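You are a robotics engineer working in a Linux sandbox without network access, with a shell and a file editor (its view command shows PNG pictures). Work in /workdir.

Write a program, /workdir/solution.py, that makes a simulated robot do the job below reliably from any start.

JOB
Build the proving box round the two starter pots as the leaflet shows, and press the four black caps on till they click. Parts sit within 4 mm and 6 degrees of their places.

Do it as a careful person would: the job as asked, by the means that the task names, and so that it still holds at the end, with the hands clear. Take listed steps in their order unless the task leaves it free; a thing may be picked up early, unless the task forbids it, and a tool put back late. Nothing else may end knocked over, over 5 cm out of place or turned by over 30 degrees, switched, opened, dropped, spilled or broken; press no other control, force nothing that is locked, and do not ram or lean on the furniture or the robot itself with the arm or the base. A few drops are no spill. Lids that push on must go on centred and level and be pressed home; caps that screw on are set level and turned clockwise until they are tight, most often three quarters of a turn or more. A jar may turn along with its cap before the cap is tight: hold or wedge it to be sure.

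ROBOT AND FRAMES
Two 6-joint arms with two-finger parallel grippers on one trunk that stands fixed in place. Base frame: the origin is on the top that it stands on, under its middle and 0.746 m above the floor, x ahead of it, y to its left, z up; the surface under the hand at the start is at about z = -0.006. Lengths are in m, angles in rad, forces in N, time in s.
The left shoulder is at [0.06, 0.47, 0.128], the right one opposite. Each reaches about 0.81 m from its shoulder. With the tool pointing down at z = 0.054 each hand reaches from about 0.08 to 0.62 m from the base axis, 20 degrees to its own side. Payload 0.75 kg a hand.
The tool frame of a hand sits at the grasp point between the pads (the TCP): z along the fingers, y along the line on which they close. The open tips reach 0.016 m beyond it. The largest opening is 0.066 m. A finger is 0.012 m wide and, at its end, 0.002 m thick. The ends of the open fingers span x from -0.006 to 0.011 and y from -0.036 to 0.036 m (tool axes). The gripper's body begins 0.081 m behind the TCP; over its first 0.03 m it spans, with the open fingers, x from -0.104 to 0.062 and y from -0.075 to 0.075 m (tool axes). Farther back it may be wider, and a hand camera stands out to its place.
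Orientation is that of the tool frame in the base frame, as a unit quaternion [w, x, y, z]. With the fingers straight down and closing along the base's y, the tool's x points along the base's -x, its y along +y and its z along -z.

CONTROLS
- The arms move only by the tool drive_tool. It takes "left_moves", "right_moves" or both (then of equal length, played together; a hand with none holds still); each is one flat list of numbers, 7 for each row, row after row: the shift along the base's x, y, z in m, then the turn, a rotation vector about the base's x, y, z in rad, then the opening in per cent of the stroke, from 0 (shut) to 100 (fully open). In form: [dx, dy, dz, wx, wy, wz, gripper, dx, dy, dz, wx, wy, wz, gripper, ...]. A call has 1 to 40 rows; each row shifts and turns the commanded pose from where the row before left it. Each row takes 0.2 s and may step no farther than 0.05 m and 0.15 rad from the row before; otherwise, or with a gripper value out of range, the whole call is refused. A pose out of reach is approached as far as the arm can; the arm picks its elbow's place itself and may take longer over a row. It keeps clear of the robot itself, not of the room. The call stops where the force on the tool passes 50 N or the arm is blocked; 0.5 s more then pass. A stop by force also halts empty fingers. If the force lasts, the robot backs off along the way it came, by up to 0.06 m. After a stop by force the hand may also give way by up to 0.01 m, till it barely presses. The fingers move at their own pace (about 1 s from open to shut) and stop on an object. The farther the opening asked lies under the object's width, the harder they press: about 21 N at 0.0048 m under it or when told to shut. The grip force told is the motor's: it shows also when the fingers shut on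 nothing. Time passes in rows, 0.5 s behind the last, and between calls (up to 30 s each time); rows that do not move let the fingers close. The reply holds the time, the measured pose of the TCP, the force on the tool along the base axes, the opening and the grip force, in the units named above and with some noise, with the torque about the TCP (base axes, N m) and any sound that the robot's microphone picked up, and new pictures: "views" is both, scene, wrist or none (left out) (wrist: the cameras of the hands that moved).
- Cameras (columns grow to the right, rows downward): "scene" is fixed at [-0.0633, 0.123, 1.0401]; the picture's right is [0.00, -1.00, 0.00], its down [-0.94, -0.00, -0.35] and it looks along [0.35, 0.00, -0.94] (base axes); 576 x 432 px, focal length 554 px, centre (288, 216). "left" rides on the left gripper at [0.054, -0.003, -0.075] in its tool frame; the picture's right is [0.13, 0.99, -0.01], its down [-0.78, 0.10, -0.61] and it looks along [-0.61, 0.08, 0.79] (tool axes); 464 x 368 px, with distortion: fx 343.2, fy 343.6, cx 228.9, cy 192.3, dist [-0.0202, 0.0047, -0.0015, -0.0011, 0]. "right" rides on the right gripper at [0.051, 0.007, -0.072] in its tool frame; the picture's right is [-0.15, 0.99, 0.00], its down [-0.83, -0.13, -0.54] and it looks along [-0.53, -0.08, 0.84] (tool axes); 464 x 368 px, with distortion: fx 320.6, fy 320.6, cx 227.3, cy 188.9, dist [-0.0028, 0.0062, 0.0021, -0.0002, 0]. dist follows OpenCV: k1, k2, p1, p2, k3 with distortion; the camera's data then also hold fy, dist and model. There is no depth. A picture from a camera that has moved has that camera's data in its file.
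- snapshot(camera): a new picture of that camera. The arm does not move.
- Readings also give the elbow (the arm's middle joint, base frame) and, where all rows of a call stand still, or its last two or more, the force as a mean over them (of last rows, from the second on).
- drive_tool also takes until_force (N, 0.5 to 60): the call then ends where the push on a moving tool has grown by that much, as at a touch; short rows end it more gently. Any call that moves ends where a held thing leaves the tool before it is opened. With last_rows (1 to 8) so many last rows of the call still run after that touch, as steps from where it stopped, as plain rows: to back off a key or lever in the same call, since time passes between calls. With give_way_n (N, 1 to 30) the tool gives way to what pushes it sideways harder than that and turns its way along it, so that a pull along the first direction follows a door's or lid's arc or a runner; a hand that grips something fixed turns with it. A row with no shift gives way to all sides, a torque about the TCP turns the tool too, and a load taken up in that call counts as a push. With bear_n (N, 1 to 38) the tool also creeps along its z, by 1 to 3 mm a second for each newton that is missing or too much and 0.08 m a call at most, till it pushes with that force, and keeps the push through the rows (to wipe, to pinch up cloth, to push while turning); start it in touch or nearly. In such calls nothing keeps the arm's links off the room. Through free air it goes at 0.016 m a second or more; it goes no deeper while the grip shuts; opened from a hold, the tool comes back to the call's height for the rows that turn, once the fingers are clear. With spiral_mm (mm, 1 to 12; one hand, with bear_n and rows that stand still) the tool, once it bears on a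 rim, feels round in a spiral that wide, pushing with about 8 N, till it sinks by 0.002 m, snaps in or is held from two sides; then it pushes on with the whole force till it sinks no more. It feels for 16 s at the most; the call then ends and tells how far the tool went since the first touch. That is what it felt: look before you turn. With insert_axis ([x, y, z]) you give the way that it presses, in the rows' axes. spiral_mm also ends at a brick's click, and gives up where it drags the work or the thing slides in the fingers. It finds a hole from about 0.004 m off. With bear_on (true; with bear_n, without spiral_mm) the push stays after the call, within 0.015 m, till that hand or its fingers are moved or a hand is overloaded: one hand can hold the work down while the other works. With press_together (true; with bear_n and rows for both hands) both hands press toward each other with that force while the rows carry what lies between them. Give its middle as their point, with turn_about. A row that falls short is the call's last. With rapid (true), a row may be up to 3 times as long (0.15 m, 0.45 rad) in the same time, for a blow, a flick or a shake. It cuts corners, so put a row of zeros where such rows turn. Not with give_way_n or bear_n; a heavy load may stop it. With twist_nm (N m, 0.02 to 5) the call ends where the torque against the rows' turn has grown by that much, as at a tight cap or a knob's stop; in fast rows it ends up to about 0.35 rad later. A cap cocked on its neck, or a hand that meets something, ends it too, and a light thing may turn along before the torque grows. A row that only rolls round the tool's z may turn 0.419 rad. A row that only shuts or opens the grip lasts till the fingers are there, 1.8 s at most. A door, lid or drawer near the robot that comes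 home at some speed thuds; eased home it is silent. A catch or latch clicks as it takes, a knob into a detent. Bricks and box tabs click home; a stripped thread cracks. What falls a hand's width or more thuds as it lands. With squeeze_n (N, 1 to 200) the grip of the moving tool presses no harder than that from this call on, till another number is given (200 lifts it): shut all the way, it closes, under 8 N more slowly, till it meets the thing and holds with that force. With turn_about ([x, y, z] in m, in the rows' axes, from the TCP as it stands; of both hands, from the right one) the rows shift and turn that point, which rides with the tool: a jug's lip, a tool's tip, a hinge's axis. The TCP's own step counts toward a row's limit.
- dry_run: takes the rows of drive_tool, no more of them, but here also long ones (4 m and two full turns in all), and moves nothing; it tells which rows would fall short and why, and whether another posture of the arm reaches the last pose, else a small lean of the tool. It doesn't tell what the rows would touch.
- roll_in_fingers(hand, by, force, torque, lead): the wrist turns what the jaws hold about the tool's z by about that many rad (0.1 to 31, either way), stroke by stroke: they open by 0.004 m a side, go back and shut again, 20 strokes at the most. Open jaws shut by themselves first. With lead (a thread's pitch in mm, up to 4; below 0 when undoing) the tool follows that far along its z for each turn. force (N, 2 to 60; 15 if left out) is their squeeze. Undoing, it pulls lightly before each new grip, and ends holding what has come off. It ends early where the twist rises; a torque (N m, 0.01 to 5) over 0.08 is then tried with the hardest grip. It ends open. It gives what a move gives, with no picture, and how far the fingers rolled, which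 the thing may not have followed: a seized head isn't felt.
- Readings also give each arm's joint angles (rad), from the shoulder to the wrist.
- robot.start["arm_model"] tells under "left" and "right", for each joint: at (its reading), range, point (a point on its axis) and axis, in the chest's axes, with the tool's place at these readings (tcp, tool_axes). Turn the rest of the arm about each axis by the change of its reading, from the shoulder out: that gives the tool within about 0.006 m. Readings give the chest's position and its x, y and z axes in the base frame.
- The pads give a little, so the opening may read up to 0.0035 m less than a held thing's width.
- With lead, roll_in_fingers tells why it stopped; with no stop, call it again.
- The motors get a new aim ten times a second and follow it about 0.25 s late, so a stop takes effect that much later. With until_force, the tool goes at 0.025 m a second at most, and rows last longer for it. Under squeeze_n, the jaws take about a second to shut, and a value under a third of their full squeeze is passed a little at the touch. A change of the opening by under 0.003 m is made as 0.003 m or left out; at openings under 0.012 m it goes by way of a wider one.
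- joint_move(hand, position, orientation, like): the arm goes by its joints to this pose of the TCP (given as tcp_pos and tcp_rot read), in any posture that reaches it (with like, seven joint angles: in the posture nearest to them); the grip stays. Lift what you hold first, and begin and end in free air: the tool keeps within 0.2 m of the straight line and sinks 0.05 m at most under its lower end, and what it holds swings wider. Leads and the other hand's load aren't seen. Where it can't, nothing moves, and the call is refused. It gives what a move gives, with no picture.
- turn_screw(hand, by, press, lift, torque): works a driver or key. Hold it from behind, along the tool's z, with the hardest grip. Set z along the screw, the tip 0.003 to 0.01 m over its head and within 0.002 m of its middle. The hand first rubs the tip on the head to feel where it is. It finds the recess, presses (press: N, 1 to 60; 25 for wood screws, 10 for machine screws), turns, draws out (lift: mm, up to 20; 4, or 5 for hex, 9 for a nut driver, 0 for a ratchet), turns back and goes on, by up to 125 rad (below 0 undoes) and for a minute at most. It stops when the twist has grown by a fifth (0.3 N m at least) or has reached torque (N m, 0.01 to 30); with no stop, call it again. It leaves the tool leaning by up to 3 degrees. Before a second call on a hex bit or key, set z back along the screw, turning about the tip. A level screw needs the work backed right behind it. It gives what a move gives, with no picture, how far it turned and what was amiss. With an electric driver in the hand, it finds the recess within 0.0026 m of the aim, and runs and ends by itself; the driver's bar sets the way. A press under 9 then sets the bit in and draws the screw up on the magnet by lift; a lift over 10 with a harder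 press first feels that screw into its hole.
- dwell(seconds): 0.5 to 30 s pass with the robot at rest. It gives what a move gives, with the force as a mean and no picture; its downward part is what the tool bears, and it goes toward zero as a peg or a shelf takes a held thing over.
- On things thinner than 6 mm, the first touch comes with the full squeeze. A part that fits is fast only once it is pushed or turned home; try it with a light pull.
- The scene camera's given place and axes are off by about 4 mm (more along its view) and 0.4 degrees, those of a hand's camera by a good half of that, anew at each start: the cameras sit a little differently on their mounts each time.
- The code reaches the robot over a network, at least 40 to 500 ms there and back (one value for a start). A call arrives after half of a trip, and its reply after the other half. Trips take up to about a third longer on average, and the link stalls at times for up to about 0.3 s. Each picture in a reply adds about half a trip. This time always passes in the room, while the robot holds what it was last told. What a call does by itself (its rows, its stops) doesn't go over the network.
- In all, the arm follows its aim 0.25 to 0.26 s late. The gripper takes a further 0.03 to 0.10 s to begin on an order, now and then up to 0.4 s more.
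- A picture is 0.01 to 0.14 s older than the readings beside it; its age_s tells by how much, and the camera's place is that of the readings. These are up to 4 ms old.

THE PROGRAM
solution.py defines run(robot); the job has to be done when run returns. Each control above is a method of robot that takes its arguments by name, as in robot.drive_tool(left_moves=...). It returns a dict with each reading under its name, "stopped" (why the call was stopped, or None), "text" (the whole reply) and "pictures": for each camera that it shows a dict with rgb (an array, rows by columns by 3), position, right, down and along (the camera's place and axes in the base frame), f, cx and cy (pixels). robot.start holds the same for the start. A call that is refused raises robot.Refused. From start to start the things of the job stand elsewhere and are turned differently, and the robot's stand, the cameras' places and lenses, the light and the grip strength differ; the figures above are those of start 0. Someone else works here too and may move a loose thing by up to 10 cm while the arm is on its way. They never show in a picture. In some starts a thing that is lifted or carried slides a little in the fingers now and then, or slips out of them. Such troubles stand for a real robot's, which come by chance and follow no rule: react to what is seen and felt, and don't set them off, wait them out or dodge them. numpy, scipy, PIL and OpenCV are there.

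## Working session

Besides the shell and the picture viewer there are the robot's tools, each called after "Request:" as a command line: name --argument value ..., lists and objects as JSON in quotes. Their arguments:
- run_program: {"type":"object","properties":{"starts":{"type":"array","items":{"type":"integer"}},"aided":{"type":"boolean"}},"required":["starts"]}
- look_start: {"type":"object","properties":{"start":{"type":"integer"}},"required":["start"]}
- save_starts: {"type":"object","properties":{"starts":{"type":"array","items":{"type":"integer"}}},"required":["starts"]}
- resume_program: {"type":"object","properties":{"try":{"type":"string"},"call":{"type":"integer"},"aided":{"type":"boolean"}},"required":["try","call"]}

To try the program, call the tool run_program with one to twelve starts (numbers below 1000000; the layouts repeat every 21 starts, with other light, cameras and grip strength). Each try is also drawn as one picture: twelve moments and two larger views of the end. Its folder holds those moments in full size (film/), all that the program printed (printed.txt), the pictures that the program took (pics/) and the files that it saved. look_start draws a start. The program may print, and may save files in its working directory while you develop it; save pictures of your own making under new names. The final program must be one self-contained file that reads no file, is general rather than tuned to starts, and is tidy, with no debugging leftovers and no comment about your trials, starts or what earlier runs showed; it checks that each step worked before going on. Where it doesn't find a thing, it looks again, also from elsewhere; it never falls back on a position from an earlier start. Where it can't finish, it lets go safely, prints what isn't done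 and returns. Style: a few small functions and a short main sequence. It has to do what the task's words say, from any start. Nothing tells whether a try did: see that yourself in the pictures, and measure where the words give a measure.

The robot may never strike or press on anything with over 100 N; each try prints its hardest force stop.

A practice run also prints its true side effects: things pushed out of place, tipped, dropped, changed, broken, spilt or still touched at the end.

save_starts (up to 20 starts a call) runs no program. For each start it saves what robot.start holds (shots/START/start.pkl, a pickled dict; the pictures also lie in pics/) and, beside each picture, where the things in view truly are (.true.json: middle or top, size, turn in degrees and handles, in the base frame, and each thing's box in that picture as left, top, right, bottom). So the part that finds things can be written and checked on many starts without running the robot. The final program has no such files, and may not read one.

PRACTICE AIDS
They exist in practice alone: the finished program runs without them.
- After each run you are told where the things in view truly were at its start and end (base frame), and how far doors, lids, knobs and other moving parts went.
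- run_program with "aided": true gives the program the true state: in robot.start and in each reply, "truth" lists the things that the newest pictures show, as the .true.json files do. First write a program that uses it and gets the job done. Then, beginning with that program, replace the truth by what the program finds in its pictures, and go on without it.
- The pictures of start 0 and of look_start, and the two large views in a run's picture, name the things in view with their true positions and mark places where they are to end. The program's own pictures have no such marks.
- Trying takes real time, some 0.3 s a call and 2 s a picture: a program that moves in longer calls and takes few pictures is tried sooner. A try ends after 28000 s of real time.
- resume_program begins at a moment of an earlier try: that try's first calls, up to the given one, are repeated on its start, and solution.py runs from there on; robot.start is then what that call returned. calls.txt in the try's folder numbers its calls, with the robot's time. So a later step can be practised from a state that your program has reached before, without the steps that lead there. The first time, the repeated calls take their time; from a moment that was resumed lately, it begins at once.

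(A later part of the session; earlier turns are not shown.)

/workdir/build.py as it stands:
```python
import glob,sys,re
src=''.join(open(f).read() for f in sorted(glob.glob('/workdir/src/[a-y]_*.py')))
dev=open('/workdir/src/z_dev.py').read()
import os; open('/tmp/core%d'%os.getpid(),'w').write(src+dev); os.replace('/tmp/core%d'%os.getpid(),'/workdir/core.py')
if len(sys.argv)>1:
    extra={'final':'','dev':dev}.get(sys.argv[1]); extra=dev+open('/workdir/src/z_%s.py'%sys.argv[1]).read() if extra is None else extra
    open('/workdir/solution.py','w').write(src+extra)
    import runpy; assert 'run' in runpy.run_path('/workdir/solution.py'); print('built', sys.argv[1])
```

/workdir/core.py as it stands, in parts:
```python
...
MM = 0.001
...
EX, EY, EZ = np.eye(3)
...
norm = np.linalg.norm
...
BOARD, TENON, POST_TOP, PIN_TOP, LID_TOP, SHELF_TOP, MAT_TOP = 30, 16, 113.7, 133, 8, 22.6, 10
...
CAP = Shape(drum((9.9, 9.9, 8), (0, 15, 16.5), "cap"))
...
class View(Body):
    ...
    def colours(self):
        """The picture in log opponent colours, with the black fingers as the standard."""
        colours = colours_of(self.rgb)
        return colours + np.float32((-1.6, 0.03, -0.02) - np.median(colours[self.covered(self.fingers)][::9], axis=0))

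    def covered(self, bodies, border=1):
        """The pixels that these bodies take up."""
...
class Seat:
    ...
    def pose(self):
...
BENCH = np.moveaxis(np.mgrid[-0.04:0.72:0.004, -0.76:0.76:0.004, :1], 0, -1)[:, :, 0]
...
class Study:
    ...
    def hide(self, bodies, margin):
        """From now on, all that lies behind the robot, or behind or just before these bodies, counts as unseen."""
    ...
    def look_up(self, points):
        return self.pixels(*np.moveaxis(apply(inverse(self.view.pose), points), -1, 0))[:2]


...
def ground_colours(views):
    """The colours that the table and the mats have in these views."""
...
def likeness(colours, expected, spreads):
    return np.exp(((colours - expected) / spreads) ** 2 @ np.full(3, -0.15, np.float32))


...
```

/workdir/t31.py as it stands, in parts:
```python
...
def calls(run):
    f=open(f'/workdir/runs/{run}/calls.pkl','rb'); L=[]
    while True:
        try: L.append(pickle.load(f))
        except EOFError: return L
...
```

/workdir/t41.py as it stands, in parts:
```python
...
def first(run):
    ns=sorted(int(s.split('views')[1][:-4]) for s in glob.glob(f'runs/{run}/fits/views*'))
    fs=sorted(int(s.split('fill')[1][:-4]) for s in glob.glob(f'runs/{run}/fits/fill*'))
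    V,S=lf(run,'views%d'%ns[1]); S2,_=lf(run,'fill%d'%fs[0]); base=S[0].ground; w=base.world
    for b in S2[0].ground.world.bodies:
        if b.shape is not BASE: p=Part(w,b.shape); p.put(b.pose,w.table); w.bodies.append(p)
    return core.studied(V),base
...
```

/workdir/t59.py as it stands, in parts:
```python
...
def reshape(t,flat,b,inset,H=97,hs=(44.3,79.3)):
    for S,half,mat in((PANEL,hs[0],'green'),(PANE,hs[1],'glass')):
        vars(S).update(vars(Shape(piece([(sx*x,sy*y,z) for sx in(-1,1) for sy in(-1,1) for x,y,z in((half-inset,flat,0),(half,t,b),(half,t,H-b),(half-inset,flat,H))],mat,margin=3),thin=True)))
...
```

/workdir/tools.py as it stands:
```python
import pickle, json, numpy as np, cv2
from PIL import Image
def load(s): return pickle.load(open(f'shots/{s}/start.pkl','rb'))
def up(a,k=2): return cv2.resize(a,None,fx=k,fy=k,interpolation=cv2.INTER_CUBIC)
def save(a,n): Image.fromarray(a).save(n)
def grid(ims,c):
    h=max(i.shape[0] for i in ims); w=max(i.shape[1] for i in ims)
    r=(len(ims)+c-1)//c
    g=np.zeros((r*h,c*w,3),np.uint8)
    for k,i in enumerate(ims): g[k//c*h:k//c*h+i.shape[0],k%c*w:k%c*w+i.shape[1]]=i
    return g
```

```bash
cd /workdir && cat src/c_world.py src/e_arm.py
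```

```text
# ---------------------------------------------------------------- what is known, and how well

class Numbers:
    """Some uncertain numbers that take up a slot of the filter's state."""

    def __init__(self, world, value, spread):
        self.world, self.value = world, np.array(value, float)
        size = len(world.covariance)
        self.slot = slice(size, size + len(spread))
        world.covariance = np.pad(world.covariance, (0, len(spread)))
        world.unknowns.append(self)
        self.loosen(spread)

    def loosen(self, spread, axes=None):
        root = np.diag(spread) if axes is None else axes @ np.diag(spread)
        self.world.covariance[self.slot, self.slot] += root @ root.T

    def derive(self, rows):
        """From now on the errors of these numbers are rows times the state's errors."""
        covariance = self.world.covariance
        covariance[self.slot] = rows @ covariance
        covariance[:, self.slot] = covariance @ rows.T

    def rows(self):
        return np.eye(len(self.world.covariance))[self.slot]

    def nudged(self, value, step):
        return value + step


class Link(Numbers):
    """An uncertain rigid offset."""

    def __init__(self, world, pose=np.eye(4), spread=np.zeros(6)):
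        super().__init__(world, pose, spread)

    def nudged(self, value, step):
        return value @ frame(step[:3], rot(step[3:]))

    def extend(self, pose, motion):
        pose = pose @ self.value
        if motion is not None:
            motion[:, self.slot] += adjoint(pose)
        return pose


class Offset:
    """A rigid offset that is known."""

    def __init__(self, pose):
        self.value = pose

    def extend(self, pose, motion):
        return pose @ self.value


class Posture:
    """An arm's joint readings; each joint is off by a constant and sags under its load."""

    def __init__(self, shoulder, errors, readings):
        self.shoulder, self.errors, self.readings = shoulder, errors, readings
        self.effect = np.hstack([np.eye(6), np.diag(gravity_torques(shoulder, readings))])
        self.basis = self.tool = self.rates = None

    @property
    def angles(self):
        return self.readings + self.effect @ self.errors.value

    def extend(self, pose, motion):
        if self.basis is not self.errors.value:
            self.basis, self.tool = self.errors.value, tool_pose(self.shoulder, self.angles)
            self.rates = jacobian(self.shoulder, self.angles) @ self.effect
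        if motion is not None:
            motion[:, self.errors.slot] += self.rates
        return self.tool


class Body:
    """Something whose pose is the end of a chain of postures, links and offsets."""

    def __init__(self, world, chain, shape=None, sized=False):
        self.world, self.chain, self.shape, self.sized = world, chain, shape, sized

    def locate(self, motion=None):
        pose = np.eye(4)
        for item in self.chain:
            pose = item.extend(pose, motion)
        return pose

    pose = property(locate)

    @property
    def scale(self):
        return self.world.scale if self.sized else 1.0

    @property
    def middle(self):
        return apply(self.pose, self.shape.middle * self.scale)

    def motion(self):
        """How the body moves (a twist in the base frame) with each number of the state."""
        motion = np.zeros((6, len(self.world.covariance)))
        self.locate(motion)
        return motion

    def loosen(self, shift, twist, about=None):
        """Adds doubt (mm, degrees) along and about the axes of a frame: by default level, at the origin."""
        about = frame(self.pose[:3, 3]) if about is None else about
        spread = np.r_[np.broadcast_to(shift, 3) * MM, np.broadcast_to(twist, 3) * DEG]
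        self.chain[-1].loosen(spread, adjoint(inverse(self.pose) @ about))

    def put(self, pose, parent):
        """Says that the body is at pose and moves with parent."""
        link = self.chain[-1]
        self.chain, link.value = parent.chain + [link], inverse(parent.pose) @ pose
        link.derive(0 * link.rows())

    def attach(self, parent):
        """Lets the body move with parent from now on; what is known of it stays."""
        pose, link = self.pose, self.chain[-1]
        link.derive(adjoint(inverse(pose)) @ (self.motion() - parent.motion()))
        self.chain, link.value = parent.chain + [link], inverse(parent.pose) @ pose

    def cloud(self):
        return apply(self.pose, self.shape.cloud * self.scale)

    def frozen(self):
        return SimpleNamespace(body=self, shape=self.shape, pose=self.pose, scale=self.scale)


CELL = 0.015
CELLS = np.moveaxis(np.mgrid[:60, :113, :23], 0, -1) * CELL + (-0.09, -0.84, 0.03)
OVER_FEET = (abs(abs(CELLS[..., 1]) - 0.47) < 0.12) & (CELLS[..., 0] < 0.19)
OVERHEAD = (abs(CELLS[..., 1]) < 0.59) & (CELLS[..., 0] < 0.52) & (CELLS[..., 2] > 0.28)


def room_round(free):
    """How far the free room reaches round each cell."""
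    return distance_transform_edt(free | OVER_FEET | OVERHEAD, CELL) - CELL / 2


class World:
    """The state of the Kalman filter and the bodies that are known to be there."""

    def __init__(self):
        self.covariance, self.unknowns = np.zeros((0, 0)), []
        self.size = Numbers(self, [1.0], [0.05])
        self.table = Body(self, [Link(self, frame(-5 * MM * EZ), (0, 0, 6 * MM, 0.0005, 0.0005, 0))])
        self.bodies, self.arms, self.lost, self.clicks = [], [], None, 0
        self.clutter, self.off_kit = np.zeros(CELLS.shape[:3]), np.inf
        self.off_unknown, self.off_clutter = room_round(False), np.ones(CELLS.shape[:3])

    @property
    def scale(self):
        return self.size.value[0]

    def lose(self, body, reason):
        """Forgets a body but for the place where it was last, and gives the trouble to raise."""
        self.bodies, self.lost = [other for other in self.bodies if other is not body], body.middle * (1, 1, 0)
        return Trouble(reason)

    def remember(self):
        return [item.value for item in self.unknowns], self.covariance.copy()

    def recall(self, memory, step=None):
        values, covariance = memory
        self.covariance = covariance.copy()
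        for item, value in zip(self.unknowns, values):
            item.value = value if step is None else item.nudged(value, step[item.slot])


def cast(solids, eye, rays):
    """What rays from eye meet first among frozen bodies."""
    hit = SimpleNamespace(reach=np.full(len(rays), np.inf), solid=np.full(len(rays), -1),
                          piece=np.full(len(rays), -1), material=np.zeros(len(rays), int),
                          normal=np.tile(EZ, (len(rays), 1)))
    for number, solid in enumerate(solids):
        shape, axes = solid.shape, solid.pose[:3, :3]
        reach, plane = shape.cast((eye - solid.pose[:3, 3]) @ axes / solid.scale, rays @ axes / solid.scale)
        nearer = np.flatnonzero(reach < hit.reach)
        if len(nearer):
            plane = plane[nearer]
            hit.reach[nearer], hit.solid[nearer], hit.piece[nearer] = reach[nearer], number, shape.owner[plane]
            hit.material[nearer] = shape.materials[shape.owner[plane]]
            hit.normal[nearer] = shape.planes[plane, :3] @ axes.T
    return hit


# ---------------------------------------------------------------- the arms

SLACK = np.array([0.3 * MM] * 3 + [0.0015] * 3)
PLAY = np.array([5.2, 4.6, 4.5, 3, 3, 5]) / 1000
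JUMP = np.array([4, 6, 5.5, 6, 7, 8]) / 1000
STIFFNESS = np.array([43, 225, 215, 78, 48, 10.4])
LOWEST = np.array([-2.0, -1.2, 0.5, -2.0, 0.25, -2.95])
HIGHEST = np.array([2.0, 1.17, 2.7, 2.0, 2.12, 2.95])
RESERVE = np.array([0.1, 0.04, 0.14, 0.1, 0.06, 0.1])
STROKE, ALOFT, RESISTANCE = 0.066, 0.33, 22
PINCH, TIP = np.array([[3, 0, 10], [3, 0, 17]]) * MM


class ArmModel:
    """Where an arm, its fingers and its camera truly are."""

    def __init__(self, world, name, start):
        self.world, self.name = world, name
        model = start["arm_model"][name]
        self.shoulder = np.add(model["point"][1], (0, 0, start["chest position"][2]))
        sign = np.sign(model["axis"][0][2])
        self.signs = np.array([sign, 1, 1, sign, 1, sign])
        self.errors = Numbers(world, np.zeros(12), [0.015, 0.015, 0.025, 0.04, 0.03, 0.03] + [0.003] * 3 + [0.01] * 3)
        self.posture = Posture(self.shoulder, self.errors, self.readings(start))
        self.slack = Link(world, spread=SLACK)
        self.hand = Body(world, [self, self.slack])
        mount = inverse(tool_pose(self.shoulder, self.posture.readings)) @ camera_pose(start["pictures"][name])
        self.mount = Link(world, mount, [2 * MM, 2 * MM, 3 * MM] + [0.005] * 3)
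        self.read(start)
        world.arms.append(self)

    def extend(self, pose, motion):
        return self.posture.extend(pose, motion)

    def readings(self, reply):
        """The joint angles, refined by the tool's position, which is told more finely."""
        angles = np.delete(reply[self.name + "_joint angles"], 2) * self.signs
        position = tool_pose(self.shoulder, angles)[:3, 3]
        rates = jacobian(self.shoulder, angles, position)[:3]
        return angles + rates.T @ np.linalg.solve(rates @ rates.T + 0.01 * np.eye(3),
                                                  reply[self.name + "_tcp_pos"] - position)

    def read(self, reply):
        readings = self.readings(reply)
        kept = math.exp(-norm(readings - self.posture.readings) / 0.5)
        self.world.covariance[self.slack.slot] *= kept
        self.world.covariance[:, self.slack.slot] *= kept
        self.slack.value = stepped(frame(), kept * difference(self.slack.value, frame()))
        self.slack.loosen(SLACK * math.sqrt(1 - kept ** 2))
        self.posture = Posture(self.shoulder, self.errors, readings)
        self.gap, self.force = reply[self.name + "_finger_gap"], np.array(reply[self.name + "_ft_force"])
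        frames = joint_frames(self.shoulder, self.posture.angles)
        self.limbs = [Body(self.world, [Offset(frames[joint])], shape) for joint, shape in LIMBS.items()]
        self.limbs += self.fingers_at(self.posture, self.slack)

    def fingers_at(self, *chain):
        return [Body(self.world, [*chain, Offset(frame(side * self.gap / 2 * EY))], shape)
                for side, shape in FINGERS.items()]

    def as_read(self, angles):
        readings = angles + self.posture.readings - self.posture.angles
        return readings + angles - Posture(self.shoulder, self.errors, readings).angles

    def solve(self, pose):
        """The true joint angles for a pose of the tool, or None. The last of their range is kept for a held part."""
        angles, reserve = joint_angles(self.shoulder, pose), RESERVE * bool(self.held)
        within = angles is not None and (np.maximum(LOWEST - angles, angles - HIGHEST) < reserve).all()
        return angles if within else None

    def view_of(self, picture, lasting=False):
        """The picture as a view. A lasting view stays valid when the arm has moved on."""
        slack = self.slack
        if lasting:
            slack = Link(self.world, self.slack.value)
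            slack.derive(self.slack.rows())
        self.view = View(self, slack, picture)
        return self.view


class Arm(ArmModel):
    """Drives an arm whose joints sag, trail their aims, and move in small jumps."""

    def __init__(self, robot, world, name):
        super().__init__(world, name, robot.start)
        self.robot, self.held, self.opening = robot, None, STROKE
        self.aim = tool_pose(self.shoulder, self.aim_for(self.posture.readings))
        self.view_of(robot.start["pictures"][name])
        self.intent, self.stops = [], []
        self.home = self.solve(frame((0.3, 0.95 * self.shoulder[1], ALOFT), DOWN))

    @property
    def other(self):
        return next(arm for arm in self.world.arms if arm is not self)

    def aim_for(self, readings, ways=0):
        """The aim under which joints that go these ways (-1 to 1) come to rest at these readings."""
        torques = gravity_torques(self.shoulder, readings)
        return readings + (PLAY + 0.0008 * abs(torques)) * ways - 0.0026 * torques

    def look(self, lasting=False):
        return self.view_of(self.send([], views="wrist")["pictures"][self.name], lasting)

    def send(self, aims, **options):
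        """Leads the aim through these joint angles, a row or more for each."""
        rows, percent = [], 100 * self.opening / STROKE
        for pose in (tool_pose(self.shoulder, angles) for angles in aims):
            step = difference(pose, self.aim)
            count = 1 + int(max(norm(step[:3]) / 0.049, norm(step[3:]) / 0.149))
            rows += [[*(step / count).tolist(), percent]] * count
            self.aim = pose
        rows.append([0, 0, 0, 0, 0, 0, percent])
        for first in range(0, len(rows), 40):
            reply = self.robot.drive_tool(**{self.name + "_moves": sum(rows[first:first + 40], [])}, **options)
            self.heed(reply)
        return reply

    def heed(self, reply):
        gap, sounds = self.gap, str(reply.get("heard"))
        for arm in self.world.arms:
            arm.read(reply)
        self.world.clicks += sounds.count("snap") + sounds.count("click") - sounds.count("pop")
        slipped = self.held and (self.gap < min(0.7 * MM, gap - MM) or "left the tool" in reply["text"])
        if slipped or reply["stopped"] or "out of reach" in reply["text"]:
            self.aim = tool_pose(self.shoulder, self.aim_for(self.posture.readings))
            if slipped:
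                part, self.held = self.held, None
                raise self.world.lose(part, "it slipped out of the fingers")
            self.stops.append(self.posture.angles)
            raise Trouble(f"the {self.name} arm was stopped: {reply['stopped'] or 'out of reach'}")

    def follow(self, path, free=True):
        """Goes through true joint angles. In free air, where the joints end tells where the aim truly is."""
        before = last = self.posture.readings
        ways, aims = np.zeros(6), []
        for goal in map(self.as_read, path):
            ways, last = np.clip(ways + (goal - last) / 0.0015, -1, 1), goal
            aims.append(self.aim_for(goal, ways))
        self.send(aims)
        if free:
            now = self.posture.readings
            possible = np.clip(aims[-1], self.aim_for(now, -1.3), self.aim_for(now, 1.3))
            likely = np.where((abs(ways) > 0.9) & (abs(now - before) > 0.001), self.aim_for(now, ways), possible)
            self.aim = tool_pose(self.shoulder, aims[-1] + np.clip(0.4 * (likely - aims[-1]), -0.02, 0.02))

    def traverse(self, path):
        """Follows a way through free air. Where it is stopped, the arm goes back the way it came."""
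        way, stops = np.vstack([self.posture.angles, path]), len(self.stops)
        try:
            self.follow(path)
        finally:
            if len(self.stops) > stops:
                self.follow(way[norm(way - self.posture.angles, axis=1).argmin()::-1])

    def glide(self, goal, pace=12 * MM, free=True):
        """Moves the hand along a straight line, slowing down at the end."""
        start, unslack = self.hand.pose, inverse(self.slack.value)
        step = difference(goal, start)
        length = max(norm(step[:3]), 0.15 * norm(step[3:]))
        path = [joint_angles(self.shoulder, stepped(start, share * step) @ unslack) for share in eased(length / pace)]
        if any(angles is None for angles in path):
            raise Trouble("out of reach")
        self.follow(path, free)

    def settle_at(self, goal, point, tolerances, height=0.0, tries=4, yaw=0.0):
        """Corrects the hand till a point of it is where a dip by height would bring it to goal.

        The tolerances hold along and about the base axes turned by yaw. It gives up where something resists.
        """
        scales = np.kron(np.eye(2), rot(-EZ * yaw)) / tolerances[:, None]
        for _ in range(tries):
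            pose, angles = self.hand.pose @ frame(point), self.posture.angles
            rates, weights = jacobian(self.shoulder, angles, pose[:3, 3]), np.eye(6)
            weights[:, 2] = -rates[:, 1] / rates[2, 1]
            error = weights @ difference(goal @ frame(point), pose) - (0, 0, height, 0, 0, 0)
            if norm(scales @ error) < 1 or self.force @ unit(error[:3] * (1, 1, -1)) < -RESISTANCE:
                break
            self.follow([angles + surest_step(scales @ weights @ rates, scales @ error)])

    def dip(self, depth, point, further=0.0):
        """Lowers a point of the hand by the shoulder alone, so that the other joints stay put, then on plumb."""
        angles = self.posture.angles
        rates = jacobian(self.shoulder, angles, apply(self.hand.pose, point))
        swing, plumb = -np.eye(6)[1] / rates[2, 1], -np.linalg.inv(rates)[:, 2]
        stages = (depth + further) * eased(abs(depth + further) / (5 * MM))
        self.follow([angles + min(stage, depth) * swing + max(stage - depth, 0) * plumb for stage in stages],
                    free=False)

    def bear(self, hardest, point):
        """Lets a point of the hand push straight down, harder and harder till a click is heard, and eases off."""
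        rest, clicks = self.aim_for(self.posture.readings), self.world.clicks
        give = -jacobian(self.shoulder, self.posture.angles, apply(self.hand.pose, point))[2] / STIFFNESS
        for force in np.arange(3, hardest + 1, 3):
            self.send([rest + force * give])
            if self.world.clicks != clicks:
                break
        self.send([rest + 0.6 * force * give, rest + 0.3 * force * give, self.aim_for(self.posture.readings)])

    def open_to(self, opening):
        self.opening = min(opening, STROKE)
        self.send([])


def surest_step(rates, error):
    """The step that mends an error best, given that each joint that moves adds an error of its own."""
    choices = []
    for used in list(itertools.product((0, 1), repeat=6))[1:]:
        step = np.linalg.solve((rates * used).T @ (rates * used) + 100 * np.eye(6), error @ rates * used)
        scatter = used * (0.002 ** 2 + 0.5 * np.maximum(JUMP - abs(step), 0) ** 2)
        choices.append((norm(rates @ step - error) ** 2 + (rates ** 2 @ scatter).sum(), step))
    return min(choices, key=lambda choice: choice[0])[1]


def eased(rows):
    """Shares of a way that takes so many rows at full pace, with a soft start and end."""
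    count = 1 + int(1.5 * rows + min(2 * rows, 1.5))
    return (1 - np.cos(np.pi * np.arange(1, count + 1) / count)) / 2
```

```bash
cd /workdir && cat src/b_shapes.py; cat lf.py t41.py sl.sh sm.sh
```

```text
# ---------------------------------------------------------------- shapes

# Log brightness, red less green and green less blue of each material, and how much they vary.
MATERIALS = {
    "unknown": ((-0.6, 0.05, 0.1), (1.5, 0.6, 0.6)),
    "table": ((-0.33, 0.14, 0.3), (0.22, 0.07, 0.13)),
    "mat": ((-0.7, -0.13, -0.075), (0.2, 0.035, 0.03)),
    "holder": ((-0.9, -0.13, -0.075), (0.25, 0.04, 0.035)),
    "black": ((-1.15, -0.01, -0.04), (0.25, 0.05, 0.04)),
    "hole": ((-1.5, 0.18, 0.15), (0.35, 0.13, 0.17)),
    "walnut": ((-0.93, 0.3, 0.11), (0.25, 0.09, 0.09)),
    "beech": ((-0.48, 0.26, 0.34), (0.24, 0.08, 0.14)),
    "groove": ((-1.1, 0.25, 0.22), (0.3, 0.1, 0.14)),
    "white": ((-0.05, 0.01, 0.01), (0.2, 0.04, 0.05)),
    "steel": ((-0.35, 0.04, 0.06), (0.35, 0.07, 0.11)),
    "green": ((-0.72, -0.29, 0.13), (0.2, 0.08, 0.06)),
    "red": ((-0.62, 0.92, 0.02), (0.2, 0.2, 0.26)),
    "blue": ((-0.58, -0.36, -0.37), (0.18, 0.14, 0.09)),
    "jar": ((-0.55, 0.12, 0.12), (0.25, 0.12, 0.14)),
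    "glass": ((-0.5, -0.23, -0.085), (0.18, 0.03, 0.03)),
    "glass before table": ((-0.25, 0, 0.2), (0.15, 0.04, 0.06)),
    "cap": ((-1.05, 0.02, 0.02), (0.28, 0.05, 0.09)),
}
MATERIAL = {name: number for number, name in enumerate(MATERIALS)}
COLOURS, COLOUR_SPREADS = np.array(list(MATERIALS.values())).transpose(1, 0, 2)


def piece(corners, material, face=None, sharp=True, margin=1.5):
    """A convex piece (mm). Only sharp pieces lend their edges; with face, only that face's."""
    return SimpleNamespace(corners=np.array(corners, float) * MM, material=MATERIAL[material],
                           face=face, sharp=sharp, margin=margin * MM)


def span(middle, half):
    return middle - half, middle + half


def block(x, y, z, material, **options):
    ranges = [span(0, side) if np.isscalar(side) else side for side in (x, y, z)]
    return piece(list(itertools.product(*ranges)), material, **options)


def drum(radius, z, material, at=(0, 0), **options):
    radii = np.broadcast_to(radius, len(z))
    sides = 12 if max(radii) < 6 else 20 if max(radii) < 20 else 28
    angles = np.arange(sides) * 2 * math.pi / sides
    radii = radii * (1 + 3.3 / sides ** 2)
    corners = [(at[0] + r * math.cos(a), at[1] + r * math.sin(a), h) for r, h in zip(radii, z) for a in angles]
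    return piece(corners, material, **options)


def hull_faces(corners):
    """The planes of a convex piece, and its edges as (end, end, plane, plane)."""
    hull = ConvexHull(corners)
    normals = hull.equations[:, :3]
    firsts, face_of = np.unique((normals @ normals.T > 1 - 1e-7).argmax(1), return_inverse=True)
    edges = [(*corners[np.intersect1d(hull.simplices[a], hull.simplices[b])], face_of[a], face_of[b])
             for a, others in enumerate(hull.neighbors) for b in others if face_of[a] < face_of[b]]
    return hull.equations[firsts], edges


def surface_points(pieces, spacing):
    points = []
    for item in pieces:
        for triangle in item.corners[ConvexHull(item.corners).simplices]:
            count = int(2 * norm(np.ptp(triangle, axis=0)) / spacing) + 1
            a, b = np.triu_indices(count + 1)
            points.append(np.c_[a, b - a, count - b] / count @ triangle)
    points = np.vstack([item.corners for item in pieces] + points)
    return points[np.unique(np.round(points / spacing) @ (1, 1e3, 1e6), return_index=True)[1]]


class Shape:
    """Convex pieces, the main one first, with points spread along their edges and a cloud over their faces."""

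    def __init__(self, *pieces, grain=4, thin=False):
        self.pieces, self.cloud, self.thin = pieces, surface_points(pieces, grain * MM), thin
        planes, rows = [], []
        for number, item in enumerate(pieces):
            faces, edges = hull_faces(item.corners)
            for start, end, a, b in edges if item.sharp else ():
                if item.face is None or max(faces[[a, b], :3] @ item.face) > 0.999:
                    rows += self.edge_rows(start, end, item.margin, len(planes) + a, len(planes) + b, len(rows))
            planes += [(*face, number) for face in faces]
        self.planes, self.owner = np.array(planes)[:, :4], np.array(planes)[:, 4].astype(int)
        self.firsts = np.searchsorted(self.owner, np.arange(len(pieces)))
        self.materials = np.array([item.material for item in pieces])
        rows = np.array(rows).reshape(-1, 9)
        self.points, self.strides = rows[:, :3], rows[:, 3:6]
        self.faces, self.lines = rows[:, 6:8].astype(int), rows[:, 8].astype(int)
        self.corners = np.vstack([item.corners for item in pieces])
        self.low, self.high = self.corners.min(0), self.corners.max(0)
        self.middle, self.radius = pieces[0].corners.mean(0), norm(self.high - self.low) / 2

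    @staticmethod
    def edge_rows(start, end, margin, face_a, face_b, line):
        length = norm(end - start)
        used = max(length - 2 * margin, min(length, 3 * MM))
        count = int(np.clip(round(used / (3.5 * MM)), 1, 24))
        stride = unit(end - start) * used / count
        return [(*((start + end) / 2 + stride * (k - (count - 1) / 2)), *stride, face_a, face_b, line)
                for k in range(count)]

    def contour(self, eye):
        """The numbers of the points on the outlines and creases that face the eye."""
        grazing = 0.015 * self.thin * norm(eye - self.middle)
        front, normals = (self.planes @ np.append(eye, 1) > grazing)[self.faces], self.planes[self.faces, :3]
        crease = front.all(1) & ((normals[:, 0] * normals[:, 1]).sum(1) < 0.5)
        return np.flatnonzero(crease | (front[:, 0] != front[:, 1]))

    def cast(self, eye, rays):
        """How far each ray goes till it meets the shape, and the plane that it meets."""
        reach, met = np.full(len(rays), np.inf), np.zeros(len(rays), int)
        slabs = (np.stack([self.low, self.high]) - eye)[:, None] / (rays + 1e-12)
        near = np.flatnonzero(np.maximum(slabs.min(0).max(1), 0) <= slabs.max(0).min(1))
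        if len(near):
            rates = (self.planes[:, :3] @ rays[near].T + 1e-12).astype(np.float32)
            times = -(self.planes @ np.append(eye, 1)).astype(np.float32)[:, None] / rates
            entries, exits = np.where(rates < 0, times, -np.inf), np.where(rates < 0, np.inf, times)
            for first, last in zip(self.firsts, [*self.firsts[1:], len(self.planes)]):
                entry = entries[first:last].max(0)
                hit = (entry > 0) & (entry <= exits[first:last].min(0)) & (entry < reach[near])
                reach[near[hit]], met[near[hit]] = entry[hit], first + entries[first:last, hit].argmax(0)
        return reach, met


def fence(x, y, width, z, material, **options):
    """Four walls with these outer half sizes."""
    return [block(*sides, z, material, **options) for sign in (-1, 1)
            for sides in ((x, span(sign * (y - width / 2), width / 2)), (span(sign * (x - width / 2), width / 2), y))]


def top_mark(x, y, height, material):
    return block(x, y, (height - 0.2, height + 0.05), material, face=EZ)


def round_hole(radius, height, at):
    return drum(radius, (height - 0.2, height + 0.05), "hole", at, face=EZ)


def pot_shape(colour):
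    return Shape(drum(26.2, (49, 61.3), colour), drum(25, (0, 49), "jar"), top_mark(20.2, 7.8, 61.3, "white"))


def sheet_shape(half, height, material):
    outline = np.array([(half - 2, 0.9, 0), (half, 2, 3), (half, 2, height - 3), (half - 2, 0.9, height)])
    corners = np.vstack([outline * (x, y, 1) for x in (-1, 1) for y in (-1, 1)])
    return Shape(piece(corners, material, margin=3), thin=True)


def dish_shape():
    def outline(radius, height):
        return [(42.5 * x + radius * math.cos(angle), 18.6 * y + radius * math.sin(angle), height)
                for k, (x, y) in enumerate(((1, 1), (-1, 1), (-1, -1), (1, -1)))
                for angle in np.linspace(k, k + 1, 3) * np.pi / 2]

    wall = np.array([outline(radius, height) for radius in (7.5, 5.8) for height in (2.5, 16.6)])
    return Shape(piece(outline(7.5, 0.7) + outline(7.5, 2.5), "steel", margin=0.5),
                 *[piece(np.vstack([wall[:, k - 1], wall[:, k]]), "steel", margin=0.5) for k in range(12)])


def finger_shape(side):
    blade = [(8, 0, 17), (-2, 0, 17), (8, 1.2, 17), (-2, 1.2, 17),
             (24.6, 8.5, -66), (-30, 8.2, -66), (26.7, 32, -66), (-30, 32, -66)]
    root = [(16, 8, -30), (16, 30, -30), (24, 4, -50), (27, 13, -46), (27, 42, -46),
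            (27, 42, -66), (-30, 42, -66), (-30, 9, -66)]
    return Shape(piece(np.array(blade) * (1, side, 1), "black"),
                 piece(np.array(root) * (1, side, 1), "black", sharp=False), grain=7)


def limb_shape(*boxes, grain):
    return Shape(*[block(*box, "black", sharp=False) for box in boxes], grain=grain)


CORNERS = ((-85, -50), (85, -50), (85, 50), (-85, 50))
BOARD, TENON, POST_TOP, PIN_TOP, LID_TOP, SHELF_TOP, MAT_TOP = 30, 16, 113.7, 133, 8, 22.6, 10
RING, VENT = 38, (0, 30)

BASE = Shape(block(110, 75, (0, BOARD), "walnut", face=EZ, margin=4),
             *fence(54.2, 30.2, 3.4, (BOARD, 34.6), "white", face=EZ, margin=5),
             *fence(72.2, 39.2, 3.4, (BOARD, 34.6), "white", face=EZ, margin=5),
             *[top_mark(span(x, 6.15), span(y, 6.15), BOARD, "hole") for x, y in CORNERS])
DISH = dish_shape()
SHELF = Shape(block(68, 35, (SHELF_TOP - 5, SHELF_TOP), "beech", face=EZ), block(4.8, 21.5, (SHELF_TOP, 49), "beech"),
              *[block(span(x, 5), 35, (0, SHELF_TOP - 5), "beech") for x in (-63, 63)],
              *[top_mark(span(x, 15.8), span(y, 2.7), SHELF_TOP, "hole") for x in (-RING, RING) for y in (-12, 0, 12)])
RYE, WHEAT = pot_shape("red"), pot_shape("blue")
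POST = Shape(block(9.95, 9.95, (TENON, POST_TOP), "beech"), block(5.6, 5.6, (0, TENON), "beech"),
             drum((4, 4, 2.1), (POST_TOP, 128, PIN_TOP), "steel"),
             block((9.8, 10), 2.65, (TENON, POST_TOP), "groove", face=EX),
             block(2.65, (9.8, 10), (TENON, POST_TOP), "groove", face=EY),
             top_mark((5.1, 10), 2.65, POST_TOP, "groove"), top_mark(2.65, (5.1, 10), POST_TOP, "groove"))
PANEL, PANE = sheet_shape(44.1, 96.4, "green"), sheet_shape(79.3, 97.6, "glass")
LID = Shape(block(100, 64.9, (0, LID_TOP), "beech"), block(29.4, span(-16, 6.1), (LID_TOP, 33.6), "walnut", margin=3),
            *[round_hole(4.5, LID_TOP, corner) for corner in CORNERS], round_hole(2.9, LID_TOP, VENT))
CAP = Shape(drum((9.9, 9.9, 8), (0, 15, 16.5), "cap"))
THERMOMETER = Shape(drum(15.8, (42, 56), "steel"), drum((0.7, 2, 2), (0, 4, 42), "steel"))

TUBE = Shape(drum(7, (0, 31), "holder"), round_hole(3, 31, (0, 0)))
HOLDER = Shape(block(22, 11, (0, 14), "holder"))
LEAFLET = Shape(piece([(x, y + back, z) for x in (-209, 209) for y, z in ((0, 2), (135, 265)) for back in (0, 2)],
                      "white", margin=5), grain=8)

FINGERS = {side: finger_shape(side) for side in (-1, 1)}
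GRIPPER = limb_shape((32, 75, (-112, -66)), (32, 38, (-200, -112)), ((32, 64), 22, (-105, -64)),
                     ((-106, -32), 24, (-150, -81)), grain=15)
LIMBS = {1: limb_shape((22, 24, (0, 250)), ((-25, 80), 50, (250, 330)), grain=30),
         2: limb_shape((30, 45, (-30, 90)), (22, 24, (90, 200)), (30, 45, (200, 325)), grain=25), 6: GRIPPER}
from dbg import *
import core
class Load(pickle.Unpickler):
    def persistent_load(s,p):
        if p[0]=='shape': return SHAPES[p[1]]
        if p[0]=='grips': return HANDLING[SHAPES[p[1]]][3]
        if p[0]=='class': return getattr(core,p[1])
        if p[0]=='img': return cv2.imread(f'{s.d}/fits/i{p[1]}.png')
        if p[0] in('room','clutter'): return np.load(f'{s.d}/fits/{p[0]}.npy') if os.path.exists(f'{s.d}/fits/{p[0]}.npy') else np.ones(CELLS.shape[:3])
        if p[0]=='cov':
            c=np.zeros((p[1],p[1])); c[np.ix_(p[2],p[2])]=np.frombuffer(p[3]).reshape(len(p[2]),-1); return c
def lf(d,n):
    d=d if d[0]=='/' else '/workdir/runs/'+d; l=Load(open(f'{d}/fits/{n}.pkl','rb')); l.d=d; r=l.load()
    for v in r[0]: vars(v).pop('colours',0)
    for a in getattr(r[0][0],'ground',r[0][0]).world.arms: vars(a).setdefault('stops',[])
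    w=a.world
    if hasattr(w,'room'): w.off_unknown,w.off_clutter,w.off_kit=w.room,np.ones(CELLS.shape[:3]),np.inf
    w.clutter=np.zeros(CELLS.shape[:3])
    return r
def show(d,ns,k=2,h=170,raw=False,dofit=True,cols=4,out='/tmp/o.png',at=None,gain=1.2,others=False):
    ims=[]
    for n in ns:
        dd,n=n if isinstance(n,tuple) else (d,n)
        V,B,a,kw=lf(dd,n)
        if dofit: core.track(V,B,*a,**kw)
        for v in V:
            c=B.middle if at is None else apply(B.pose,np.array(at)*MM)
            im=overlay(v,[] if raw else [B]+[b for b in B.world.bodies if others and b.seat and b.shape in(POST,LID)],k,(c,h) if h else None,gain); cv2.putText(im,str(n),(3,14),0,.5,(255,255,0)); ims.append(im)
    save(grid(ims,cols),out)
def scene(d,ns,k=1.5,cols=3,shapes=None):
    ims=[]
    for n in ns:
        dd,n=n if isinstance(n,tuple) else (d,n)
        V,B,a,kw=lf(dd,n); core.track(V,B,*a,**kw)
        for v in V:
            im=overlay(v,[B]+[b for b in B.world.bodies if b is not B and b.shape in(shapes or (POST,LID,BASE))],2,None,1.2); im=cv2.resize(im,None,fx=k/2,fy=k/2,interpolation=cv2.INTER_AREA); cv2.putText(im,str(n),(3,14),0,.5,(255,255,0)); ims.append(im)
    save(grid(ims,cols),'/tmp/o.png')
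from t31 import *
import glob,re
def first(run):
    ns=sorted(int(s.split('views')[1][:-4]) for s in glob.glob(f'runs/{run}/fits/views*'))
    fs=sorted(int(s.split('fill')[1][:-4]) for s in glob.glob(f'runs/{run}/fits/fill*'))
    V,S=lf(run,'views%d'%ns[1]); S2,_=lf(run,'fill%d'%fs[0]); base=S[0].ground; w=base.world
    for b in S2[0].ground.world.bodies:
        if b.shape is not BASE: p=Part(w,b.shape); p.put(b.pose,w.table); w.bodies.append(p)
    return core.studied(V),base
if __name__=='__main__':
  ims=[]
  for s in sys.argv[1:]:
    studies,base=first('017_start'+s); w=base.world
    kit=[b for b in w.bodies]; votes=np.zeros(CELLS.shape[:3]); 
    G=np.moveaxis(np.mgrid[:240,:452,:1],0,-1)[:,:,0]*CELL/4+(-.09-.375*CELL,-.84-.375*CELL,0); col=[]
    for st in studies:
        st.hide([],0); numbers,shown=st.look_up(CELLS)
        votes+=shown*np.where(st.view.covered(kit,15).ravel(),-.6,np.where(st.bare,-1.3,1))[numbers]
        n,sh=st.look_up(G); col.append(np.where(sh[...,None],st.view.rgb.reshape(-1,3)[n],np.nan).astype(np.float16))
    mos=np.nan_to_num(np.nanmedian(col,0)).astype(np.uint8); row=[mos]
    for prior in (.7,-1.5):
        ev=np.cumsum(np.clip(votes+prior,-3,2)*np.exp(-CELLS[...,2]/.06),2); h=np.uint8((ev.argmax(2)+1)*(ev.max(2)>0)); h=cv2.medianBlur(h,3)
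        row.append(cv2.applyColorMap(cv2.resize(h*11,None,fx=4,fy=4,interpolation=0),cv2.COLORMAP_JET)[...,::-1]//2+mos//2)
    ims+=[r[::-1,::-1] for r in row]
  save(grid(ims,3),'/tmp/o.png')
def map_clutter(st,w):
    for s in st: n,sh=s.look_up(CELLS); w.clutter+=sh*s.strangeness()[n]
core.map_clutter=map_clutter
#!/bin/bash
# usage: sl.sh run [from-call] [to-call] : compact log
awk -v a=${2:-0} -v b=${3:-99999} '{n=substr($1,2)+0; if(n>=a&&n<=b)print}' runs/$1/dev.txt | grep -v "stops so far" | sed -E 's/^\[([0-9]+) [0-9]+s cpu[0-9]+\] */\1 /; s/-?0\.0([] ])/0\1/g; s/([[ -])0\./\1./g; s/,//g'
#!/bin/bash
# summary of a run: anything unusual
for d in runs/$1_start*; do echo "== $d $(tail -1 $d/dev.txt | cut -c1-100)"; ./sl.sh $(basename $d) | grep -E "TROUBLE|MISSED|OFF|NOTFOUND|Trace|Error|PLAN table|PUSH [^c]" | cut -c1-${3:-130} | head -${2:-12}; done
```

```bash
cd /workdir && ./sl.sh 032_start89 480 700 | cut -c1-170 | grep -vE "^[0-9]+ +fit#.*(BASE|ok)" | tail -70; cat runs/032_start89/printed.txt | tail -20; cat dbg.py | head -40
```

```text
548 settle [.4 -.2 5.7] -> [-.3 .7 5.3] 5
548 hover [-.7 -.3 16.5][.4 0 0]
549 dipped [.4 1.3 2.1][-.5 .6 .3] F[1.0 .3 5.5] g18.7
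551 entered [.5 .9 1.9][-.6 .7 .1]
552 slid [1.8 1.5 1.9][.5 -.3 0] F[4.4 -3.7 4.9] g18.7
557 FINAL cap 1 ok [.5 .5 1.6][.1 -.2 0] doubt .53
557 PLAN cap 3 right .63 lean 38 [182.7 -153.8 -9.5]
560 colour .73
561 settle [.1 .6 .5] -> [.1 .6 .5] 0
565 settle [4.8 4.2 7.4] -> [2.7 2.5 7.4] 3
566 TROUBLE something is in the fingers' way @ pick<move<fill<persist
566 PLAN cap 3 right .64 lean 38 [182.2 -153.8 -8.3]
566 SLOW right .72 108 approach
570 colour .69
571 settle [.3 -1.1 -3.2] -> [.3 -1.1 -3.2] 0
572 settle [6.2 -2.2 7.4] -> [6.2 -2.2 7.4] 0
573 TROUBLE something is in the fingers' way @ pick<move<fill<persist
573 PLAN cap 3 right .68 lean 38 [182.2 -153.6 -8.1]
573 SLOW right .56 130 approach
578 colour .66
579 settle [-2.3 1.2 -2.0] -> [-2.3 1.2 -2.0] 0
584 settle [-3.0 6.0 7.2] -> [-2.5 4.6 6.9] 4
585 TROUBLE something is in the fingers' way @ pick<move<fill<persist
585 PLAN cap 3 right .68 lean 30 [182.5 -153.7 -7.8]
585 SLOW right .72 151 approach
590 colour .74
592 settle [1.9 -1.9 -4.1] -> [.8 -1.9 -2.5] 1
596 settle [3.1 4.3 7.2] -> [3.0 4.0 7.3] 3
597 TROUBLE something is in the fingers' way @ pick<move<fill<persist
597 PLAN cap 3 right .72 lean 30 [182.6 -153.6 -8.2]
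597 SLOW right .69 138 approach
602 colour .83
603 settle [-1.1 -2.5 -5.3] -> [-1.1 -2.5 -5.3] 0
604 settle [5.0 -.8 7.7] -> [5.0 -.8 7.7] 0
605 TROUBLE something is in the fingers' way @ pick<move<fill<persist
605 PLAN cap 3 right .81 lean 30 [182.6 -153.8 -8.5]
605 SLOW right .64 160 approach
611 colour .85
612 settle [-1.2 -.1 -2.7] -> [-1.2 -.1 -2.7] 0
615 settle [5.4 1.5 7.6] -> [5.4 1.8 7.7] 2
616 TROUBLE something is in the fingers' way @ pick<move<fill<persist
616 PLAN cap 3 right .83 lean 38 [182.5 -153.6 -8.8]
616 SLOW right .74 134 approach
621 colour .74
622 settle [-.2 -.4 -2.3] -> [-.2 -.4 -2.3] 0
625 settle [3.8 2.1 7.5] -> [3.7 2.7 7.6] 2
626 TROUBLE something is in the fingers' way @ pick<move<fill<persist
626 PLAN cap 4 left .91 lean 23 [230.4 -66.1 1.3]
626 SLOW right .61 81 park
631 fit#158 CAP l BAD 21/25/2 27/25/2 [0 0 0] [0 0 0]
638 fit#159 CAP lll BAD 21/42/3 22/41/3 [0 0 0] [0 0 0]
638 TROUBLE it is not where it was @ lose<check_on<approach<pick<move
651 FOUND CAP (False False) [77 32 31 26] [231.3 -54.8 12.0]t0
651 BASE [349.1 181.5 -6.9] -91.74 .992
651 PLAN cap 4 left .87 lean 23 [231.2 -54.8 1.5]
654 colour .53
655 settle [1.0 1.1 -.7] -> [1.0 1.1 -.7] 0
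656 settle [.4 0 .3] -> [.4 0 .3] 0
657 picked gap 18.9 of 19.8
661 watch True [147 -144 265] doubt .85
663 over cap 4 early 0
666 lined doubt .55
667 settle [1.1 -.6 6.0] -> [.6 .1 5.3] 1
667 hover [-.1 .5 16.5][.2 -.1 .1]
668 dipped [0 1.2 2.2][-.7 .4 .4] F[1.6 -1.4 4.6] g18.9
670 entered [0 1.4 2.0][-.1 .1 .6]
671 slid [1.1 1.0 1.9][.6 -.5 .1] F[4.4 -3.1 4.8] g18.9
676 FINAL cap 4 ok [.4 .4 1.8][0 -.1 .1] doubt .55
676 TROUBLE it is not where it was @ persist<build<run<run<<module><_run_code<_run_module_as_main
678 END ['cap 1' 'cap 2' 'cap 3' 'cap 4' 'thermometer']
A step has to be repeated: something is in the fingers' way.
A step has to be repeated: something is in the fingers' way.
A step has to be repeated: something is in the fingers' way.
A step has to be repeated: something is in the fingers' way.
A step has to be repeated: something is in the fingers' way.
A step has to be repeated: something is in the fingers' way.
A step has to be repeated: something is in the fingers' way.
A step has to be repeated: it is not where it was.
Not done: cap 1, cap 2, cap 3, cap 4, thermometer. The first of these failed because it is not where it was.
import os; os.system('python3 /workdir/build.py')
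from core import *
from tools import *
import time
np.set_printoptions(precision=2,suppress=True,linewidth=170)
def overlay(v,bodies,k=2,crop=None,gain=1,flip=True):
    im=up((255*np.clip(v.rgb*gain/255,0,1)**.8).astype(np.uint8),k); U=[]
    for b in bodies:
        e=visible_edges(v,b)
        for p,a,w in zip(e.pixels,e.along,e.weight):
            c=(p+.5)*k-.5; cv2.line(im,tuple(np.round((c-a*1)*16).astype(int)),tuple(np.round((c+a*1)*16).astype(int)),(0,255,255),1,cv2.LINE_AA,4)
    if crop is not None:
        c=(v.project(crop[0])*k).astype(int); h=crop[1]; c=np.clip(c,h,v.size*k-h).astype(int); im=im[c[1]-h:c[1]+h,c[0]-h:c[0]+h]
    return np.ascontiguousarray(im[::-1,::-1]) if v.arm and flip else im
SH={'proving box base':'BASE','water dish':'DISH','pot shelf':'SHELF','rye starter pot':'RYE','wheat starter pot':'WHEAT','corner post':'POST','window pane':'PANE','end panel':'PANEL','proving box lid':'LID','dial thermometer':'THERMOMETER','post cap':'CAP'}
```

```bash
cd /workdir && sed -n 1,75p src/d_vision.py
```

```text
# ---------------------------------------------------------------- pictures

OPPONENTS = np.array([[1 / 3, 1 / 3, 1 / 3], [1, -1, 0], [0, 1, -1]], np.float32)
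PEAKS = 6


def camera_pose(picture):
    left, _, right = np.linalg.svd(np.c_[picture["right"], picture["down"], picture["along"]])
    return frame(picture["position"], left @ right)


class View(Body):
    """A picture of a hand's camera without its lens distortion, and where it was taken."""

    def __init__(self, arm, slack, picture):
        super().__init__(arm.world, [arm.posture, slack, arm.mount])
        self.focal = np.array([picture["f"], picture.get("fy", picture["f"])])
        self.centre = np.array([picture["cx"], picture["cy"]]) - 0.5
        self.size = np.array(picture["rgb"].shape[1::-1])
        lens = np.r_[np.c_[np.diag(self.focal), self.centre], [EZ]]
        maps = cv2.initUndistortRectifyMap(lens, np.array(picture.get("dist", np.zeros(5)), float), None, lens,
                                           self.size.tolist(), cv2.CV_32FC1)
        self.rgb = cv2.remap(picture["rgb"], *maps, cv2.INTER_CUBIC, borderMode=cv2.BORDER_REPLICATE)
        self.arm, self.fingers = arm, arm.fingers_at(arm.posture, slack)
        self.robot = self.fingers + [body for other in arm.world.arms if other is not arm for body in other.limbs]
        smooth = colours_of(self.rgb)[::3]
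        self.grain = np.median(abs(smooth[:, 2:] - smooth[:, :-2]), axis=(0, 1)) * 0.75 + 0.001

    def colours(self):
        """The picture in log opponent colours, with the black fingers as the standard."""
        colours = colours_of(self.rgb)
        return colours + np.float32((-1.6, 0.03, -0.02) - np.median(colours[self.covered(self.fingers)][::9], axis=0))

    def covered(self, bodies, border=1):
        """The pixels that these bodies take up."""
        mask, toward = np.zeros(self.rgb.shape[:2], np.uint8), inverse(self.pose)[2]
        for body in bodies:
            for item in body.shape.pieces:
                corners = apply(body.pose, item.corners * body.scale)
                if (corners @ toward[:3] + toward[3]).min() > 5 * MM:
                    cv2.fillConvexPoly(mask, cv2.convexHull(np.rint(self.project(corners)).astype(np.int32)), 1)
        return cv2.dilate(mask, np.ones((border, border), np.uint8)) > 0

    def project(self, points):
        local = apply(inverse(self.pose), points)
        return local[..., :2] / np.maximum(local[..., 2:], 1e-4) * self.focal + self.centre

    def rays(self, pixels):
        return unit(np.c_[(pixels - self.centre) / self.focal, np.ones(len(pixels))]) @ self.pose[:3, :3].T

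    def shows(self, pixels, border=3):
        return ((pixels > border) & (pixels < self.size - 1 - border)).all(-1)

    def sample(self, pixels):
        grid = pixels.reshape(len(pixels), -1, 2).astype(np.float32)
        values = cv2.remap(np.float32(self.rgb), grid, None, cv2.INTER_LINEAR, borderMode=cv2.BORDER_REPLICATE)
        return values.reshape(*pixels.shape[:-1], 3)

    def scenery(self, body=None):
        """All that can hide something in this view; body comes first."""
        others = [other for other in self.world.bodies + self.robot if other is not body and other.shape is not PANE]
        return [item.frozen() for item in ([body] if body else []) + others]


def colours_of(rgb):
    return np.log(cv2.GaussianBlur(np.float32(rgb), (0, 0), 1.1) + 10) @ OPPONENTS.T


def shaded(material, normal):
    """The colour of a material on a face that looks this way."""
    return COLOURS[material] + 0.45 * (np.maximum(normal[..., 2:], 0) - 1) * EX
```

```bash
cd /workdir && cat t31.py | head -12; cat > t79.py <<'E'
from t41 import *
def mat_votes(studies,w):
    top=BENCH+(w.table.pose[2,3]+MAT_TOP*MM*w.scale)*EZ; votes=np.zeros(BENCH.shape[:2]); col=[]
    for st in studies:
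        st.hide([],0); n,sh=st.look_up(top); v=st.view
        g=ground_colours([s.view for s in studies if s.view.arm is v.arm]) if not hasattr(v.arm,'g') else v.arm.g; v.arm.g=g
        alike=likeness(st.colours[n][...,None,:],g,np.float32([.5,.04,.06]))
        wt=(0.4/norm(top-v.pose[:3,3],axis=-1))**2
        votes+=sh*~v.covered(w.bodies,3).ravel()[n]*(alike[...,1]-alike[...,0])*wt
        col.append(np.where(sh[...,None],v.rgb.reshape(-1,3)[n],np.nan).astype(np.float16))
    return votes,np.nan_to_num(np.nanmedian(col,0)).astype(np.uint8)
if __name__=='__main__':
    ims=[]
    for r in sys.argv[1:]:
        studies,base=first(r); w=base.world
        votes,mos=mat_votes(studies,w)
        m=np.uint8(np.clip(128+votes*60,0,255)); m=np.dstack([m]*3)
        for b in w.bodies:
            if b.shape is CAP:
                p=(b.middle-BENCH[0,0])/.004; print(r,b.middle/MM); m[int(p[0]+.5),int(p[1]+.5)]=(255,0,0)
        ims+=[up(mos[::-1,::-1],2),cv2.resize(m[::-1,::-1],None,fx=2,fy=2,interpolation=0)]
    save(grid(ims,2),'/tmp/o.png')
    C=calls(sys.argv[1]); print([(c[2].get('left_tcp_pos'),c[2].get('right_tcp_pos')) for c in C[-1:]])
E
time python3 t79.py 032_start89 032_start83 032_start146 2>&1 | grep -v Warn | tail -20
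```

```text
from lf import *
import sys
def calls(run):
    f=open(f'/workdir/runs/{run}/calls.pkl','rb'); L=[]
    while True:
        try: L.append(pickle.load(f))
        except EOFError: return L
if __name__=='__main__':
  np.set_printoptions(precision=3)
  for run,ns in (('015_start4',(69,70,71,72,73,74)),('015_start9',(67,68,69,70))):
    L=calls(run)
    for n in ns:
  return votes,np.nan_to_num(np.nanmedian(col,0)).astype(np.uint8)
032_start89 [ 129.47 -156.57    2.24]
032_start89 [232.35   1.55  12.24]
032_start89 [ 182.6  -153.42    1.35]
032_start89 [230.26 -65.93  11.81]
032_start83 [237.48 -48.18  14.19]
032_start83 [ 161.35 -243.71    2.91]
032_start83 [ 229.06 -115.85   13.73]
032_start83 [ 236.63 -203.9    13.12]
032_start146 [236.69 -48.08  13.85]
032_start146 [ 228.4  -115.81   13.81]
032_start146 [ 160.84 -244.06    2.97]
032_start146 [ 236.04 -203.87   13.45]
[([0.3001, 0.4429, 0.3307], [0.2991, -0.4516, 0.3318])]
real	0m10.800s
user	0m9.610s
sys	0m0.664s
```

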